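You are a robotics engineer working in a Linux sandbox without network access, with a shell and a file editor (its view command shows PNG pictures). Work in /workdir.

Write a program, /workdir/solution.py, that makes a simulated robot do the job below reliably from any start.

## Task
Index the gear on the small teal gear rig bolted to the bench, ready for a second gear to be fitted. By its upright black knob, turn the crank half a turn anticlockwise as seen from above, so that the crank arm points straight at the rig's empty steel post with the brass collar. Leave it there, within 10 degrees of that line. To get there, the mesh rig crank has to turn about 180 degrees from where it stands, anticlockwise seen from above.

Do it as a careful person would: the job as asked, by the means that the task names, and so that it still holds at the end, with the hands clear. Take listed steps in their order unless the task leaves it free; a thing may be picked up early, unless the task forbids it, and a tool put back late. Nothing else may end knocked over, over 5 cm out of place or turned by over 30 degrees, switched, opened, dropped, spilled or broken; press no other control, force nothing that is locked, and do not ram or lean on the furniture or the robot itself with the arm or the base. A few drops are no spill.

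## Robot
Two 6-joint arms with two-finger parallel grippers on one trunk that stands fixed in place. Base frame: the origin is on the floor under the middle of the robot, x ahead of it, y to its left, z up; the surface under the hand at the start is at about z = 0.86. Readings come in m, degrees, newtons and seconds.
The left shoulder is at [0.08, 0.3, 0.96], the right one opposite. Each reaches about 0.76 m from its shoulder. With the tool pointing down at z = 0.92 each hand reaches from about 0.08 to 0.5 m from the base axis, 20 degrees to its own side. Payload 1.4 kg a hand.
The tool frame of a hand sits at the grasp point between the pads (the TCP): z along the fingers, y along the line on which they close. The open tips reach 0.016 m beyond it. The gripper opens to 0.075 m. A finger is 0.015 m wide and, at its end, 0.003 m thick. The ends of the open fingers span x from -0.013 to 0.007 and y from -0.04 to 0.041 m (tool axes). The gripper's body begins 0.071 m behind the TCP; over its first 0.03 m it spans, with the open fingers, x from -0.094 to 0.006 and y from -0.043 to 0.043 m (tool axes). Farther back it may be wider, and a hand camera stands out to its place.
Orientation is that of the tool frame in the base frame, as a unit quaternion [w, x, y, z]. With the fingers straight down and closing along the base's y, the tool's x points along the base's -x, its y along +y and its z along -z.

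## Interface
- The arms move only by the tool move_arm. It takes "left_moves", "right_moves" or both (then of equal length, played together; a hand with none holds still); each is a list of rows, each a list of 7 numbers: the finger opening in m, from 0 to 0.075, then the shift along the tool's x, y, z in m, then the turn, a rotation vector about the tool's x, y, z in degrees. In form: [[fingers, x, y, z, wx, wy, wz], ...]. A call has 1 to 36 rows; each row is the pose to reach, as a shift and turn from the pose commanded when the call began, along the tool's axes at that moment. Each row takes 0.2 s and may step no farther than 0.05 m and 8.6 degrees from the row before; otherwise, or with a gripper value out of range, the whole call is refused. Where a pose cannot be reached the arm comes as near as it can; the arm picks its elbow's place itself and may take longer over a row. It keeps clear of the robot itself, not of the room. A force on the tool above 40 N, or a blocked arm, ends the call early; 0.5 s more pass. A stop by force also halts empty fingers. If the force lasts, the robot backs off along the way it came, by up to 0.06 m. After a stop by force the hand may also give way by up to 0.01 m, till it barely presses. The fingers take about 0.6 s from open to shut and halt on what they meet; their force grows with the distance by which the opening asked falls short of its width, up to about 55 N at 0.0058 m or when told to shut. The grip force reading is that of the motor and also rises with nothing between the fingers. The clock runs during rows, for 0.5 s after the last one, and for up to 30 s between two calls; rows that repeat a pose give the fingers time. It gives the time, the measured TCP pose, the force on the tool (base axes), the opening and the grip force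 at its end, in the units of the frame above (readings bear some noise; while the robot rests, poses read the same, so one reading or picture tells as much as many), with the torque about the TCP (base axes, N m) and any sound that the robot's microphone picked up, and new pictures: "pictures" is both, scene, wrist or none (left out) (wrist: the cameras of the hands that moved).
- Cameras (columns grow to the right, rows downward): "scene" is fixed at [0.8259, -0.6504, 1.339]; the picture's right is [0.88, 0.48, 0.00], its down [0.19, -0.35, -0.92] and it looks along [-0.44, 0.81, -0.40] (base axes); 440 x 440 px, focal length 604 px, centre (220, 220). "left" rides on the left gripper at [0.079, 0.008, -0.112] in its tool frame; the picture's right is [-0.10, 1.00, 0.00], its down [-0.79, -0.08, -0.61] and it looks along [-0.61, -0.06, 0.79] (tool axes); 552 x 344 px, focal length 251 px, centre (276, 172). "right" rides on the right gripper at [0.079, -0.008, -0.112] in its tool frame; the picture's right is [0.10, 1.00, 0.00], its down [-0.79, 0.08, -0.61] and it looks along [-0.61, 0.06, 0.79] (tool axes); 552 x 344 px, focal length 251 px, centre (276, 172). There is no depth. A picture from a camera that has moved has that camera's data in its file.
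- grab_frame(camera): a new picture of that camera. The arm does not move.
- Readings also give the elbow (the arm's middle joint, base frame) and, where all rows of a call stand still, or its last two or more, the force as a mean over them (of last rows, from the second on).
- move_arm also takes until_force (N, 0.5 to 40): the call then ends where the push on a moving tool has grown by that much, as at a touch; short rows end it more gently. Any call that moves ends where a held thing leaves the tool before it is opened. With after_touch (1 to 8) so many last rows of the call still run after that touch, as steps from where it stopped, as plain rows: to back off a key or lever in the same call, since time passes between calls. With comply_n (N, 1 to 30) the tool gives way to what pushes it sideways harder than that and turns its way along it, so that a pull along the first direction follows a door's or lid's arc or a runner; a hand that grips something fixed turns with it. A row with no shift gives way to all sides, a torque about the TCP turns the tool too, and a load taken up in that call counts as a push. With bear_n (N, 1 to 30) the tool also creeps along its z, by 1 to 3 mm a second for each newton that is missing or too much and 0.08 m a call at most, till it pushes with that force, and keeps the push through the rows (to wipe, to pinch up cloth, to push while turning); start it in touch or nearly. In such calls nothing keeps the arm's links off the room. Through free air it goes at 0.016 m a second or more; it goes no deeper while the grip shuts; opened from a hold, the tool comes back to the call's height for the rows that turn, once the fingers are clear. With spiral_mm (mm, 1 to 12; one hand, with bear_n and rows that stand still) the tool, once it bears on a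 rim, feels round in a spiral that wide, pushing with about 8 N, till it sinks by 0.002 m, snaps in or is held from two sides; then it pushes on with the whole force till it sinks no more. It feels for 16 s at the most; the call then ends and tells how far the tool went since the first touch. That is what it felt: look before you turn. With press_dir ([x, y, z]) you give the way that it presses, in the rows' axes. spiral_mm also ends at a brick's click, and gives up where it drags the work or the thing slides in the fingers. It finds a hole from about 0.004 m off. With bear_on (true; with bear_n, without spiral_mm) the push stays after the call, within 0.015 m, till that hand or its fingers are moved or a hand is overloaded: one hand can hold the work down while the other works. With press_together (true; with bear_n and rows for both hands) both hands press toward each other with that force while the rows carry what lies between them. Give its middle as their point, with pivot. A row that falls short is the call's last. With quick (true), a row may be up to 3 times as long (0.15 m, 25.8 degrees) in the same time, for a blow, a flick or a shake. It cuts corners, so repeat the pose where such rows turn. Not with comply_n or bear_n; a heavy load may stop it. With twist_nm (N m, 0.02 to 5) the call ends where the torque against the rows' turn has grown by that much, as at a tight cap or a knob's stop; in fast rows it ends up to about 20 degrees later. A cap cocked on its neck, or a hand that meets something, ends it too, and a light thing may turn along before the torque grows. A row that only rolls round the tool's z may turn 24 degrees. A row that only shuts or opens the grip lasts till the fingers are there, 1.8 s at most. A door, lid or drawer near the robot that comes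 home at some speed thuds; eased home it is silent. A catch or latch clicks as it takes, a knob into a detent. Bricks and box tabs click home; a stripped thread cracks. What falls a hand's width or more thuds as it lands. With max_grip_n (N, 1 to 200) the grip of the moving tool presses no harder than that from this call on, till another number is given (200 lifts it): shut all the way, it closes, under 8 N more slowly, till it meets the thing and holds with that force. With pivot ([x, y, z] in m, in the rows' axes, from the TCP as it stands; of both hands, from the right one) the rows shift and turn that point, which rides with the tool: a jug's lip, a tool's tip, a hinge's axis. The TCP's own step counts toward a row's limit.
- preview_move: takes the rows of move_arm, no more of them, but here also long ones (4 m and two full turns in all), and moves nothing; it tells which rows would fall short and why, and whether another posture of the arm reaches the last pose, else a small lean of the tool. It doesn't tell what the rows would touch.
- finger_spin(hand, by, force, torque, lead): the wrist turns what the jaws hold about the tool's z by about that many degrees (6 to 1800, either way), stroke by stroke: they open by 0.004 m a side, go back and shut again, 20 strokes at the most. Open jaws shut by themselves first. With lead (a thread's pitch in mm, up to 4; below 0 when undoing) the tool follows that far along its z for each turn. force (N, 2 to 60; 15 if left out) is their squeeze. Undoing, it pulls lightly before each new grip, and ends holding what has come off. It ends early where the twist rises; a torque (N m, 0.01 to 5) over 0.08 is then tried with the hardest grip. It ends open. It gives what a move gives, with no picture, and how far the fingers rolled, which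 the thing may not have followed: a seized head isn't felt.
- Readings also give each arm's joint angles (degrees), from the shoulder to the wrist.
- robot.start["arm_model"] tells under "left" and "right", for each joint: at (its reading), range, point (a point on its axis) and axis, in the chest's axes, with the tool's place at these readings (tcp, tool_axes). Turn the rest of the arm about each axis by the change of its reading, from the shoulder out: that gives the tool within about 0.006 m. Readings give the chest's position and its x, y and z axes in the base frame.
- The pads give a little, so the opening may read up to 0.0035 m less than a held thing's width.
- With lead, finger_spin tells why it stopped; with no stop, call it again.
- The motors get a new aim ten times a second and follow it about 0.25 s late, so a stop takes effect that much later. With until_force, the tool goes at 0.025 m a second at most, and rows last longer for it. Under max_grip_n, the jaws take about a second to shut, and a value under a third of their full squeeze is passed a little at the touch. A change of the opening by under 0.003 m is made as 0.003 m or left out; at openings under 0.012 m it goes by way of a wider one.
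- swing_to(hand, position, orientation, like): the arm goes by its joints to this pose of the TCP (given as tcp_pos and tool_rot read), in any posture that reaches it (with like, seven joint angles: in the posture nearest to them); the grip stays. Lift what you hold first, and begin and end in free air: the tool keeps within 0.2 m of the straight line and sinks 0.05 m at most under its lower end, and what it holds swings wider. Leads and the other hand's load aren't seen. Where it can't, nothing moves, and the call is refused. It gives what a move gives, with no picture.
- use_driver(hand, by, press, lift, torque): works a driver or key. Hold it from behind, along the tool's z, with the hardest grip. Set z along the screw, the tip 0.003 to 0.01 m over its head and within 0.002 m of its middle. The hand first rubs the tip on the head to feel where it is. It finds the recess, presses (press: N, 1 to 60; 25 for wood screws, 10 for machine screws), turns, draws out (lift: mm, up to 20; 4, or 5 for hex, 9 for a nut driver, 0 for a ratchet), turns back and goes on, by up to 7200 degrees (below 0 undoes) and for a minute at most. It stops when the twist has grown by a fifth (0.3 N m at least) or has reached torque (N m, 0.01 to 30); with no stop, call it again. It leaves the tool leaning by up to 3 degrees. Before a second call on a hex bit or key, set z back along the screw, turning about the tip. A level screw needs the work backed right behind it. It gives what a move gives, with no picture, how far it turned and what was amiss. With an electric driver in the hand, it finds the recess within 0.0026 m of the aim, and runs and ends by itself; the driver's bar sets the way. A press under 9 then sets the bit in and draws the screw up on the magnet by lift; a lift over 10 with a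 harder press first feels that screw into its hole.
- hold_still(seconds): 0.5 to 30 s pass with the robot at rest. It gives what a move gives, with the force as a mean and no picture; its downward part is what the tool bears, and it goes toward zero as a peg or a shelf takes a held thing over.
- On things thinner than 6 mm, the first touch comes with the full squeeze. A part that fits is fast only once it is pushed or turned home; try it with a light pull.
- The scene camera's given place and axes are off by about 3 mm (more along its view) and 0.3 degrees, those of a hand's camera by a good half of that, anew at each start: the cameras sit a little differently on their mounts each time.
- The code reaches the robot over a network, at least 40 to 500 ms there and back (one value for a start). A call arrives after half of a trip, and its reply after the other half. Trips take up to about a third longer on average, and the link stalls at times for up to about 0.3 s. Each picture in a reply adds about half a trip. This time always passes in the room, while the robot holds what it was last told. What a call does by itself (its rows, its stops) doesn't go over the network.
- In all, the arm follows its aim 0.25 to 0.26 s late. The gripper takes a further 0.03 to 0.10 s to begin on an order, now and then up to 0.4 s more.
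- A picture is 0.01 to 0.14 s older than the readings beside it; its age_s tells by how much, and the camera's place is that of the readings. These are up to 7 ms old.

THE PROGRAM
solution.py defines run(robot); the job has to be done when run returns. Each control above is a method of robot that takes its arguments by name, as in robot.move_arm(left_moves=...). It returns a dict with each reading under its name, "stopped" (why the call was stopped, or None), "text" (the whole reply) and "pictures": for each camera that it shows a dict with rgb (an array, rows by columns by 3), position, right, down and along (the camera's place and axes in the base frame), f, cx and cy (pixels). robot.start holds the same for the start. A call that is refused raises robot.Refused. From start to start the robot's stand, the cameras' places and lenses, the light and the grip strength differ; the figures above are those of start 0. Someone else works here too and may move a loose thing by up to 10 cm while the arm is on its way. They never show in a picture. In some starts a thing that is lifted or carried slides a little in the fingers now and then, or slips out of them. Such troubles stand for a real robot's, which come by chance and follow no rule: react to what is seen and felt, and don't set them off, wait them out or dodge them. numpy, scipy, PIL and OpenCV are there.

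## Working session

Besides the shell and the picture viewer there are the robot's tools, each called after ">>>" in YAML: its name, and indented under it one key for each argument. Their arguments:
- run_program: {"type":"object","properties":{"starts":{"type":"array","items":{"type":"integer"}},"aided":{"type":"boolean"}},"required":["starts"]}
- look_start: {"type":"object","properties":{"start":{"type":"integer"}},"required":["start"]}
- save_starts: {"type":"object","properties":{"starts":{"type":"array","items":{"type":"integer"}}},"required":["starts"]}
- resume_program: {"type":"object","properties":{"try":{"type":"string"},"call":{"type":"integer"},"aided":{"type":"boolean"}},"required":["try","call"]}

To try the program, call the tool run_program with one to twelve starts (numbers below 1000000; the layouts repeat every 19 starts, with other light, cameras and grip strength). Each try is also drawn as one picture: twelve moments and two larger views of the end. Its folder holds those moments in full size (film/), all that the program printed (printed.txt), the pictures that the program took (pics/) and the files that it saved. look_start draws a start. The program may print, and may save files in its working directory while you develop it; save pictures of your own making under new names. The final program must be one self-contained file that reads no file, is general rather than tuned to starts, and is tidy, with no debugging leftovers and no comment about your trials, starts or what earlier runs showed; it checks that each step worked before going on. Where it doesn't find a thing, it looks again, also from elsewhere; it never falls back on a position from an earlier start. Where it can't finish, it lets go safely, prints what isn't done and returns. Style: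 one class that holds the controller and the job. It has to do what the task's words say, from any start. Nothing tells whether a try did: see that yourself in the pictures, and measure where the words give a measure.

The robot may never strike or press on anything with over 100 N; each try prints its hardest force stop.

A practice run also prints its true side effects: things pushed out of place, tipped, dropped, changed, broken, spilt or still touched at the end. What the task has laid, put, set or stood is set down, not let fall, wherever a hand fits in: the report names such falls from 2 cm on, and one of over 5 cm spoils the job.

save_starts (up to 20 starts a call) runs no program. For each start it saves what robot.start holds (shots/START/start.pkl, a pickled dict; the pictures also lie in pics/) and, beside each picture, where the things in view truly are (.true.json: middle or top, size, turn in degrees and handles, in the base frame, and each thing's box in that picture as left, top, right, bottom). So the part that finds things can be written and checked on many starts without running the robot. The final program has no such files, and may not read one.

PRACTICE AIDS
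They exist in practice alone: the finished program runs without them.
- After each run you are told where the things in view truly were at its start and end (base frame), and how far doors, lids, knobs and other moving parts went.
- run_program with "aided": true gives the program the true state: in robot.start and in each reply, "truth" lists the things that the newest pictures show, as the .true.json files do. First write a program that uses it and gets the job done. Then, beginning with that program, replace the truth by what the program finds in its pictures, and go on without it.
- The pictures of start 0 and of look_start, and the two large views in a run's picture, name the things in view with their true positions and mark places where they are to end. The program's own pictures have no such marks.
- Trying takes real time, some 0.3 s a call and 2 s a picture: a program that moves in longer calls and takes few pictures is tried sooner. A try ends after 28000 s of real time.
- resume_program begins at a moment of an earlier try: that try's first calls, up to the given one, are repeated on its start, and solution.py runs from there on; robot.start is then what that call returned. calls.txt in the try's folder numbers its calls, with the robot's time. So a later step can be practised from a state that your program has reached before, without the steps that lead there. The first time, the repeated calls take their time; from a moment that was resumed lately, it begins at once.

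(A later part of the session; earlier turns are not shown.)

```bash
cd /workdir && cmp solution.py dev/main.py && wc -l solution.py && cat solution.py
```

```text
531 solution.py
"""Index the gear rig: turn its crank by the knob until it points at the empty post.

The hand camera finds the rig by fitting a model of its shape to the picture. The knob does
not spin on the crank, so the hand turns with it, in short strokes that the wrist can follow.
After each stroke the hand lets go and the camera measures what is left to turn.

A hand pose is (position, rotation matrix). A rig pose is (rotation matrix, position, crank
angle); its origin lies on the bench under the crank's axle, its x points at the post, and
the crank angle runs anticlockwise from there. Units are metres and radians unless named.
"""
import itertools

import cv2
import numpy as np
from scipy.ndimage import map_coordinates
from scipy.spatial.transform import Rotation

BENCH_Z = 0.86
UP = np.array([0.0, 0.0, 1.0])
JOINTS = [0, 1, 3, 4, 5, 6]                    # entries of the arm model that are real joints
OPEN = 0.075
GRIP_N = 50
GRIP_POINT = np.array([0.040, 0.0, 0.091])     # on the knob, in the crank's frame
GRIP_SLACK = 0.007                             # how far off that point the fingers may shut
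KNOB_WIDTHS = (0.014, 0.026)                   # openings that mean the knob is held
PLATE_MIDDLE = np.array([0.042, 0.0, 0.014])
PLATE_SIZE = np.array([0.198, 0.109])
AIM_DEG, ACCEPTED_DEG = 3.5, 8.0
MAX_STROKES, MAX_MISSES = 20, 5
FAIR_FIT, GOOD_FIT = 0.5, 0.62                 # shares of the model's outline seen in a picture
TEAL, BRASS, STEEL, BLACK, HIDDEN = 1, 2, 3, 4, 5

# Hand poses for measuring: degrees round the axle, distance from it, height, pitch in degrees.
VIEWPOINTS = ((0, 0.185, 0.16, 54), (-12, 0.2, 0.16, 51), (12, 0.2, 0.16, 51), (0, 0.22, 0.18, 54),
              (0, 0.21, 0.13, 44), (-20, 0.24, 0.16, 45), (20, 0.24, 0.16, 45))

# Routes to the knob as (distance behind it, height above it), with a look after each route.
# They end level and forward, so that the joints' friction leaves the same lag each time.
AGAIN = ((0.05, 0.04), (0.07, 0.005), (0.035, 0), (0, 0))
APPROACH = (((0.09, 0.012),), ((0.065, 0), (0.04, 0)), ((0.018, 0),), ((0, 0),), AGAIN, AGAIN)


def spin(angle):
    """Rotation about the vertical."""
    return Rotation.from_rotvec(UP * angle).as_matrix()


def aim(yaw, pitch):
    """Tool orientation with the fingers pitched down, closing level, the camera below."""
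    s, c = np.sin(pitch), np.cos(pitch)
    return spin(yaw) @ np.array([[-s, 0.0, c], [0.0, 1.0, 0.0], [-c, 0.0, -s]])


def project(view, points):
    """Pixel columns and rows of points given in the base frame."""
    seen = (points - view["position"]) @ view["axes"].T
    return seen[:, :2] / np.maximum(seen[:, 2:], 0.01) * view["f"] + view["centre"]


def place(rig, points, turning=False):
    """Base-frame places of model points; the turning ones ride with the crank."""
    rotation, position, angle = rig
    points = np.where(np.asarray(turning, bool)[..., None], points @ spin(angle).T, points)
    return points @ rotation.T + position


def nudge(rig, step):
    """Rig pose changed by a rotation vector, a shift and a turn of the crank."""
    return Rotation.from_rotvec(step[:3]).as_matrix() @ rig[0], rig[1] + step[3:6], rig[2] + step[6]


def rig_shape():
    """Convex parts of the rig as (material, turns with the crank, corner points), bottom first.

    They are the plate, its bolts, the collar, the post, the gear, its hub and teeth, the arm
    and the knob. The figures here are millimetres.
    """
    def lathe(x, y, profile, sides=24):
        angles = np.arange(sides) * 2 * np.pi / sides
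        return np.array([[x + r * np.cos(a), y + r * np.sin(a), z] for r, z in profile for a in angles])

    def block(low, high, bevel):
        insets = bevel * (1 - np.eye(3))
        return np.array([p for d in insets for p in itertools.product(*zip(low + d, high - d))])

    tooth = np.array([[r, side * w, z] for r, w in ((34.6, 5.1), (40, 3.8), (44.8, 2))
                      for side in (-1, 1) for z in (23.1, 34.8)])
    parts = [(TEAL, False, block((-57.1, -54.4, 0), (141.3, 54.4, 14.3), 2))]
    parts += [(STEEL, False, lathe(x, y, [(9.1, 14.3), (9.1, 15.8), (7.1, 19.8)], 12))
              for x in (-45.9, 129.8) for y in (-44.2, 44.2)]
    parts += [(BRASS, False, lathe(83.7, 0, [(19.5, 14.3), (19.5, 22.9)])),
              (STEEL, False, lathe(83.7, 0, [(6.6, 22.9), (6.6, 37.7), (1.5, 47.7)], 12)),
              (STEEL, False, lathe(0, 0, [(35.6, 23.1), (35.6, 34.8)], 32)),
              (STEEL, False, lathe(0, 0, [(12.3, 34.8), (12.3, 52.8)]))]
    parts += [(STEEL, True, tooth @ spin(i * np.pi / 8).T) for i in range(16)]
    parts += [(BLACK, True, block((-11.6, -7.7, 52.8), (47.3, 7.7, 58.1), 1.5)),
              (BLACK, True, lathe(40, 0, [(5.3, 58.1), (10, 74), (9.3, 103.2), (5.6, 104.4)]))]
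    return [(material, turning, points / 1000) for material, turning, points in parts]


class CrankIndexer:
    """Arm control, vision and the job."""

    def __init__(self, robot):
        self.robot = robot
        self.state = robot.start
        self.parts = rig_shape()
        self.hand = "right"
        self.command = self.measured()
        self.parking = {}
        self.at_knob = False

    # ---- arm ----

    def reading(self, name):
        return self.state[f"{self.hand}_{name}"]

    def measured(self):
        rotation = Rotation.from_quat(np.roll(self.reading("tool_rot"), -1))
        return np.array(self.reading("tcp_pos")), rotation.as_matrix()

    def arm_base(self, hand):
        """Where an arm's upright first axis meets the bench's plane."""
        point = np.add(self.robot.start["arm_model"][hand]["point"][0], self.robot.start["chest position"])
        return np.array([point[0], point[1], BENCH_Z])

    def bearing(self, point):
        x, y, _ = point - self.arm_base(self.hand)
        return np.arctan2(y, x)

    def forward(self, joints):
        """Tool position, orientation and Jacobian at these joint angles."""
        model = self.robot.start["arm_model"][self.hand]
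        rotation, shift = np.eye(3), np.array(self.robot.start["chest position"])
        axes, points = [], []
        for index, angle in zip(JOINTS, joints):
            axis, point = np.array(model["axis"][index]), np.array(model["point"][index])
            axes.append(rotation @ axis)
            points.append(rotation @ point + shift)
            turn = Rotation.from_rotvec(axis * (angle - np.radians(model["at"][index]))).as_matrix()
            shift, rotation = shift + rotation @ (point - turn @ point), rotation @ turn
        tcp = rotation @ model["tcp"] + shift
        jacobian = np.hstack([np.cross(axes, tcp - np.array(points)), axes]).T
        return tcp, rotation @ np.transpose(model["tool_axes"]), jacobian

    def reachable(self, pose):
        """Whether the arm reaches this pose with a bent elbow and room in every joint."""
        model = self.robot.start["arm_model"][self.hand]
        low, high = np.array(model["range"])[JOINTS].T
        joints = np.radians(model["at"])[JOINTS]
        for _ in range(30):
            tcp, rotation, jacobian = self.forward(joints)
            error = np.r_[pose[0] - tcp, Rotation.from_matrix(pose[1] @ rotation.T).as_rotvec()]
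            if np.abs(error).max() < 5e-4:
                angles = np.degrees(joints)
                return angles[2] > 25 and np.all(angles > low + 5) and np.all(angles < high - 5)
            step = np.linalg.solve(jacobian.T @ jacobian + 1e-5 * np.eye(6), jacobian.T @ error)
            joints += step * min(1, 0.3 / np.abs(step).max())
        return False

    def follow(self, poses, opening=OPEN, **options):
        """Moves through these poses; if hindered, goes on from where the hand has got to."""
        position, rotation = self.command
        rows = [[opening, *(rotation.T @ (p - position)),
                 *Rotation.from_matrix(rotation.T @ r).as_rotvec(degrees=True)] for p, r in poses]
        self.state = self.robot.move_arm(**{f"{self.hand}_moves": np.array(rows).tolist()}, **options)
        hindered = self.state["stopped"] or any("out of reach" in key for key in self.state)
        self.command = self.measured() if hindered else poses[-1]

    def glide(self, position, rotation, step=0.02):
        """Moves in a straight line to this pose and settles there."""
        start, facing = self.command
        turn = Rotation.from_matrix(facing.T @ rotation).as_rotvec()
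        count = 1 + int(max(np.linalg.norm(position - start) / step, np.linalg.norm(turn) / np.radians(6)))
        shares = np.minimum(np.arange(1, count + 3) / count, 1)
        self.follow([(start + (position - start) * s, facing @ Rotation.from_rotvec(turn * s).as_matrix())
                     for s in shares])

    def swing(self, position, rotation):
        """Goes by the joints through free air to this pose; tells whether that worked."""
        orientation = np.roll(Rotation.from_matrix(rotation).as_quat(), 1)
        try:
            self.state = self.robot.swing_to(hand=self.hand, position=position.tolist(),
                                             orientation=orientation.tolist())
        except self.robot.Refused:
            return False
        self.command = self.measured() if self.state["stopped"] else (position, rotation)
        return not self.state["stopped"]

    def use(self, hand):
        """Parks the hand at work, out of this one's way, and lifts this one off the bench."""
        if hand != self.hand and not self.swing(*self.parking[self.hand]):
            raise RuntimeError(f"the {self.hand} hand could not be parked")
        self.hand = hand
        self.command = self.measured()
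        if hand not in self.parking:
            self.parking[hand] = self.command[0] + 0.1 * UP, self.command[1]
            self.glide(*self.parking[hand])
            if self.measured()[0][2] < self.parking[hand][0][2] - 0.03:
                raise RuntimeError(f"the {hand} hand could not be lifted")

    # ---- vision ----

    def snapshot(self):
        """Takes a picture with the hand at rest."""
        self.follow([self.command] * 2, pictures="wrist")
        return self.prepare(self.state["pictures"][self.hand])

    def prepare(self, picture):
        """Adds to a picture the contrast maps of the rig's materials and the gripper's mask."""
        rgb = picture["rgb"].astype(np.float32)
        light = rgb.mean(2)
        teal = 3 * (rgb[..., 1:].mean(2) - rgb[..., 0]) / (cv2.GaussianBlur(light, (0, 0), 3) + 20)
        view = {"rgb": rgb, "position": np.array(picture["position"]), "f": picture["f"],
                "axes": np.array([picture["right"], picture["down"], picture["along"]]),
                "centre": np.array([picture["cx"], picture["cy"]]) - 0.5,
                "maps": {TEAL: teal, BRASS: -teal, STEEL: -teal, BLACK: -np.sqrt(light) / 5}}
        gap = self.reading("opening") / 2
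        finger = np.array([[4, 0, 16], [4, 3, 16], [-6, 0, 16], [7, 5, -12], [7, 25, -64], [7, 0, -64],
                           [-70, 0, -64], [-70, 25, -64]]) / 1000 + [0, gap, 0]
        body = np.array(list(itertools.product((0.007, -0.09), (-0.06, 0.06), (-0.064, -0.1))))
        position, rotation = self.measured()
        mask = np.zeros(light.shape, np.uint8)
        for points in (finger, finger * [1, -1, 1], body):
            pixels = project(view, points @ rotation.T + position)
            cv2.fillConvexPoly(mask, cv2.convexHull(np.round(pixels).astype(np.int32)), 1)
        view["gripper"] = cv2.dilate(mask, np.ones((17, 17), np.uint8)) > 0
        return view

    def outline(self, view, rig, crank=True):
        """Samples of the model's visible edges: model point, pixel, normal, material, turning."""
        labels = np.zeros(view["gripper"].shape, np.uint8)
        samples = []
        for material, turning, points in self.parts:
            if turning and not crank:
                continue
            pixels = project(view, place(rig, points, turning))
            hull = cv2.convexHull(pixels.astype(np.float32), returnPoints=False)[:, 0]
            cv2.fillConvexPoly(labels, np.round(pixels[hull] * 16).astype(np.int32), material, shift=4)
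            both = np.c_[points, pixels][hull]
            sides = np.roll(both, -1, 0) - both
            lengths = np.hypot(*sides[:, 3:].T) + 1e-9
            ends = np.cumsum(lengths)
            along = np.arange(0.7, ends[-1], max(1.5, ends[-1] / 400))
            k = np.searchsorted(ends, along)
            spots = both[k] + (1 - (ends[k] - along) / lengths[k])[:, None] * sides[k]
            normals = sides[k][:, [4, 3]] * [1, -1] / lengths[k, None]
            samples.append(np.c_[spots, normals, np.tile([material, turning], (len(k), 1))])
        labels[view["gripper"]] = HIDDEN
        samples = np.vstack(samples)
        material = samples[:, 7]
        inside, near, far = (map_coordinates(labels, (samples[:, 3:5] + d * samples[:, 5:7]).T[::-1],
                                             order=0, cval=HIDDEN) for d in (-1, 1.3, 2.5))
        contrasts = (material == BLACK) | ((near == np.where(material == TEAL, 0, TEAL)) & (far == near))
        kept = samples[(inside == material) & (near < material) & (far < material) & contrasts]
        return kept[:, :3], kept[:, 3:5], kept[:, 5:7], kept[:, 7], kept[:, 8]

    @staticmethod
    def nearest_edges(view, edges, reach):
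        """Offset along its normal, in pixels, and strength of the picture's edge by each sample."""
        _, pixels, normals, materials, _ = edges
        steps = np.arange(-reach - 1, reach + 1.01, 0.5)
        spots = pixels[:, None] + steps[:, None] * normals[:, None]
        profile = np.zeros(spots.shape[:2])
        for material, contrast in view["maps"].items():
            own = materials == material
            profile[own] = map_coordinates(contrast, [spots[own, :, 1], spots[own, :, 0]], order=1, mode="nearest")
        drop = profile[:, :-4] + profile[:, 1:-3] - profile[:, 3:-1] - profile[:, 4:]
        steps = steps[2:-2]
        best = np.clip(np.argmax(drop * np.exp(-0.5 * (steps / reach) ** 2), 1), 1, len(steps) - 2)
        before, peak, after = (drop[np.arange(len(drop)), best + i] for i in (-1, 0, 1))
        between = np.clip(0.5 * (before - after) / np.minimum(before - 2 * peak + after, -1e-6), -1, 1)
        return steps[best] + 0.5 * between, np.clip(peak / 0.6, 0, 1)

    def fit(self, view, rig, reaches, spread, crank=True):
        """Draws the model onto the picture's edges, staying about within spread of its start."""
        stiffness = 1 / np.repeat(spread, (3, 3, 1)) ** 2
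        total = np.zeros(7)
        for reach in reaches:
            edges = self.outline(view, rig, crank)
            points, pixels, normals, _, turning = edges
            offsets, strength = self.nearest_edges(view, edges, reach)
            across = np.array([((project(view, place(nudge(rig, probe), points, turning)) - pixels) * normals).sum(1)
                               for probe in np.vstack([np.zeros(7), 1e-5 * np.eye(7)])])
            slope, offsets, step = (across[1:] - across[0]) / 1e-5, offsets - across[0], np.zeros(7)
            for width in reach / np.array([2, 2, 4, 4, 4, 4]):
                weighted = slope * strength / (1 + ((offsets - step @ slope) / width) ** 2) / reach
                step = np.linalg.solve(weighted @ slope.T + np.diag(stiffness), weighted @ offsets - stiffness * total)
            rig, total = nudge(rig, step), total + step
        return rig

    def support(self, view, rig, crank=True, slack=1.0):
        """Shares of the frame's and of the black crank's outline that the picture bears out."""
        edges = self.outline(view, rig, crank)
        offsets, strength = self.nearest_edges(view, edges, 2 * slack)
        hits, black = strength * (np.abs(offsets) < slack), edges[3] == BLACK
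        return hits[~black].sum() / max((~black).sum(), 150), hits[black].sum() / max(black.sum(), 50)

    @staticmethod
    def teal_patches(view):
        """Pixels of each teal patch, under several white balances."""
        smooth = cv2.GaussianBlur(view["rgb"], (0, 0), 1.2)
        for red_gain, blue_gain in itertools.product((1, 0.88, 1.13, 0.78, 1.27), (1, 1.13, 0.88)):
            red, green, blue = (smooth * np.float32([red_gain, 1, blue_gain])).transpose(2, 0, 1)
            excess = green - red
            teal = (excess > (red + green + blue + 30) / 30) & (np.abs(green - blue - 0.1 * excess) < 0.6 * excess)
            teal = (teal & ~view["gripper"]).astype(np.uint8)
            teal = cv2.morphologyEx(teal, cv2.MORPH_OPEN, np.ones((3, 3), np.uint8))
            _, labels = cv2.connectedComponents(cv2.dilate(teal, np.ones((5, 5), np.uint8)))
            labels *= teal
            for label in 1 + np.flatnonzero(np.bincount(labels.ravel())[1:] > 300):
                yield np.argwhere(labels == label)[:, ::-1]

    def plate_guesses(self, view):
        """Rough rig poses for the teal patches most like the plate in size, either way round."""
        eye, found = view["position"], []
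        for pixels in self.teal_patches(view):
            rays = np.c_[(pixels - view["centre"]) / view["f"], np.ones(len(pixels))] @ view["axes"]
            if rays[:, 2].max() > -0.1:
                continue
            ground = eye - rays * (eye[2] - BENCH_Z - PLATE_MIDDLE[2]) / rays[:, 2:]
            middle, size, turn = cv2.minAreaRect(ground[:, :2].astype(np.float32))
            ratios = np.maximum(np.sort(size)[::-1] / PLATE_SIZE, 0.01)
            scale = np.clip(np.prod(ratios) ** -0.5, 0.8, 1.25)
            top = eye + (np.array([*middle, ground[0, 2]]) - eye) * scale
            found.append((np.abs(np.log(ratios)).sum(), top, np.radians(turn + 90 * (size[1] > size[0]))))
        chosen = []
        for misfit, top, yaw in sorted(found, key=lambda patch: patch[0]):
            if misfit < 1.5 and all(np.linalg.norm(top - other) > 0.012 for other, _ in chosen):
                chosen.append((top, yaw))
        return [(spin(yaw + way), top - spin(yaw + way) @ PLATE_MIDDLE, 0.0)
                for top, yaw in chosen[:8] for way in (0, np.pi)]

    def detect(self, view):
        """Finds the rig and its crank angle in a view from above; gives (quality, rig pose)."""
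        spread = (0.1, 0.04, 0.1)
        frames = [self.fit(view, guess, (14, 10, 7, 5, 3, 2, 2), spread, crank=False)
                  for guess in self.plate_guesses(view)]
        if not frames:
            return 0.0, None
        rotation, position, _ = max(frames, key=lambda rig: self.support(view, rig, crank=False)[0])
        trials = [(rotation, position, angle) for angle in np.radians(np.arange(0, 360, 7.5))]
        trials.sort(key=lambda rig: -self.support(view, rig, slack=2.5)[1])
        fits = [self.fit(view, rig, (5, 3, 2, 2, 2), spread) for rig in trials[:5]]
        rig = max(fits, key=lambda rig: sum(self.support(view, rig)))
        upright = rig[0][2, 2] > np.cos(np.radians(15))
        return min(self.support(view, rig)) * upright, rig

    def track(self, view, rig):
        """Finds the rig in a close view, near its expected pose; None if the knob is not plain."""
        _, pixels, normals, materials, _ = self.outline(view, rig)
        shifts = np.stack(np.meshgrid(*[np.arange(-60, 61, 3)] * 2), -1)
        votes = np.zeros(shifts.shape[:2], np.float32)
        for material, contrast in view["maps"].items():
            smooth = cv2.GaussianBlur(contrast, (0, 0), 2.5)
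            slopes = np.stack(np.gradient(smooth)[::-1], -1) * ~view["gripper"][..., None]
            slopes = np.pad(slopes, ((62, 62), (62, 62), (0, 0)))
            own = materials == material
            spots = np.round(pixels[own]).astype(int) + 62 + shifts[:, :, None]
            response = -(slopes[spots[..., 1], spots[..., 0]] * normals[own]).sum(-1)
            votes += np.clip(response / 0.08, -1, 1).sum(-1) * (1 if material == BLACK else 0.3)
        peaks = votes == cv2.dilate(votes, np.ones((5, 5), np.uint8))
        ray = place(rig, GRIP_POINT, True) - view["position"]
        fits = []
        for shift, farther in itertools.product(shifts[peaks][np.argsort(-votes[peaks])[:3]], (-0.07, 0, 0.07)):
            aside = shift @ view["axes"][:2] * (ray @ view["axes"][2]) / view["f"]
            guess = rig[0], rig[1] + aside + farther * (ray + aside), rig[2]
            fits.append(self.fit(view, guess, (10, 7, 5, 3, 2, 2), (0.05, 0.02, 0.03)))
        rig = max(fits, key=lambda rig: np.dot(self.support(view, rig, slack=1.5), (0.3, 1)))
        return rig if self.support(view, rig, slack=1.5)[1] > FAIR_FIT else None

    def levelled(self, rig):
        """Takes out of a seen rig pose the tilt that comes from the wrist's reading error."""
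        tcp = self.measured()[0]
        fix = Rotation.from_rotvec(np.cross(rig[0][:, 2], UP)).as_matrix()
        return fix @ rig[0], tcp + fix @ (rig[1] - tcp), rig[2]

    def look_from(self, position, rotation):
        """What the camera makes of the rig from this hand pose, as (quality, rig pose)."""
        if not (self.reachable((position, rotation)) and self.swing(position, rotation)):
            return 0.0, None
        quality, rig = self.detect(self.snapshot())
        return quality, rig and self.levelled(rig)

    # ---- job ----

    def search(self):
        """Looks over the bench with one hand after the other; yields each sighting of the rig."""
        for hand, inward in (("right", 1), ("left", -1)):
            self.use(hand)
            for pitch, yaw in itertools.product(np.radians([52, 62]), inward * np.radians([25, 40, 5, -20])):
                quality, rig = self.look_from(self.arm_base(hand) + spin(yaw) @ [0.44, 0, 0.18], aim(yaw, pitch))
                if quality > FAIR_FIT:
                    yield rig

    def inspect(self, rig):
        """Measures the rig from close above, from other sides if need be; None if it is not plain."""
        axle, sightings = np.array([*rig[1][:2], BENCH_Z]), []
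        for side, back, height, pitch in VIEWPOINTS:
            yaw = self.bearing(axle) + np.radians(side)
            sightings.append(self.look_from(axle + spin(yaw) @ [-back, 0, height], aim(yaw, np.radians(pitch))))
            if sightings[-1][0] > GOOD_FIT:
                break
        quality, rig = max(sightings, key=lambda sighting: sighting[0])
        return rig if quality > FAIR_FIT else None

    def locate(self, last_seen=None):
        """Measures the rig anew, searching the bench unless it shows where it was last seen."""
        for rough in itertools.chain([last_seen] if last_seen else [], self.search()):
            rig = self.inspect(rough)
            if rig:
                return rig
        raise RuntimeError("the gear rig and its crank could not be made out")

    @staticmethod
    def degrees_left(rig):
        """The anticlockwise turn still to go; below zero if the crank has just passed the post."""
        return (60 - np.degrees(rig[2])) % 360 - 60

    def nearer_hand(self, rig):
        """The hand with the shorter reach to the coming stroke; the one at work if they are alike."""
        halfway = np.radians(min(self.degrees_left(rig), 45) / 2)
        knob = place((rig[0], rig[1], rig[2] + halfway), GRIP_POINT, True)
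        return min(("right", "left"),
                   key=lambda hand: np.linalg.norm(knob - self.arm_base(hand)) + 0.015 * (hand != self.hand))

    def strokes(self, rig):
        """Strokes within reach as (turn, hand's first yaw, hand's pitch), best first.

        A steep hand comes first, since it holds the camera under it farther from the bench.
        """
        left = np.radians(self.degrees_left(rig))
        axle, knob = rig[1], place(rig, GRIP_POINT, True)
        turns = dict.fromkeys(left / np.ceil(abs(left) / np.radians([48, 32, 20])))
        for pitches in ((30, 26, 22, 19), (16,), (13,), (10,)):
            for turn, pitch, side in itertools.product(turns, np.radians(pitches), np.radians([0, 8, -8, 14, -14])):
                yaw = self.bearing(axle) + side - turn / 2
                if all(self.reachable((axle + spin(a) @ (knob - axle), aim(yaw + a, pitch))) for a in (0, turn)):
                    yield turn, yaw, pitch

    def plan(self, rig, misses):
        """The best stroke, or a different one for each miss in a row."""
        choices = list(itertools.islice(self.strokes(rig), 1 + 2 * misses))
        if not choices:
            raise RuntimeError("the knob is out of reach")
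        return choices[-1]

    def take_knob(self, rig, yaw, pitch):
        """Steers the fingers round the knob by the camera and shuts them; gives the rig's pose or None."""
        rotation, heading = aim(yaw, pitch), spin(yaw)
        goal = place(rig, GRIP_POINT, True)
        self.at_knob = True
        for route in APPROACH:
            for back, above in route:
                offset = heading @ [-back, 0, above]
                self.glide(goal + offset, rotation, step=0.012)
                if self.state["stopped"]:
                    return None
            rig = self.track(self.snapshot(), rig)
            if rig is None:
                return None
            error = place(rig, GRIP_POINT, True) + offset - self.measured()[0]
            if not offset.any() and np.abs(error @ heading).max() < GRIP_SLACK:
                self.follow([self.command] * 6, opening=0.0, max_grip_n=GRIP_N)
                return rig if self.holding() else None
            goal = self.command[0] - offset + error
        return None

    def holding(self):
        return KNOB_WIDTHS[0] < self.reading("opening") < KNOB_WIDTHS[1] and not self.state["stopped"]

    def crank(self, rig, turn):
        """Carries the held knob round the axle, the hand turning with it."""
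        position, rotation = self.command
        radius = (place(rig, GRIP_POINT, True) - place(rig, GRIP_POINT * UP)) * [1, 1, 0]
        count = 1 + int(abs(turn) / np.radians(3))
        angles = turn * np.minimum(np.arange(1, count + 3) / count, 1)
        self.follow([(position - radius + spin(a) @ radius, spin(a) @ rotation) for a in angles], opening=0.0)

    def let_go(self):
        """Opens the fingers and draws the hand back and up, clear of the knob."""
        if not self.at_knob:
            return
        self.at_knob = False
        for _ in range(3):
            self.follow([self.command] * 4)
            if self.reading("opening") > OPEN - 0.01:
                break
        else:
            raise RuntimeError("the fingers did not open")
        position, rotation = self.command
        self.glide(position - 0.05 * rotation[:, 2] + 0.04 * UP, rotation, step=0.012)
        if self.measured()[0][2] < position[2] + 0.02:
            raise RuntimeError("the hand did not come clear of the knob")

    def index_crank(self):
        """Turns the crank stroke by stroke; gives the degrees by which it ends off the line."""
        rig = self.locate()
        left, misses = self.degrees_left(rig), 0
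        for _ in range(MAX_STROKES):
            if abs(left) < AIM_DEG or misses == MAX_MISSES:
                break
            hand = self.nearer_hand(rig)
            if hand != self.hand:
                self.use(hand)
                rig = self.locate(rig)
            turn, yaw, pitch = self.plan(rig, misses)
            held = self.take_knob(rig, yaw, pitch)
            if held:
                self.crank(held, turn)
            self.let_go()
            rig = self.locate(rig)
            before, left = left, self.degrees_left(rig)
            misses = 0 if abs(left) < abs(before) - 1 else misses + 1
        if abs(left) > ACCEPTED_DEG:
            raise RuntimeError(f"it still stands {abs(left):.0f} degrees from the line to the post")
        return abs(left)

    def run(self):
        try:
            try:
                error = self.index_crank()
            finally:
                self.let_go()
            print(f"Done: the crank points at the post, {error:.1f} degrees off the line.")
        except (RuntimeError, self.robot.Refused) as trouble:
            print(f"The crank is not indexed: {trouble}.")


def run(robot):
    CrankIndexer(robot).run()
```

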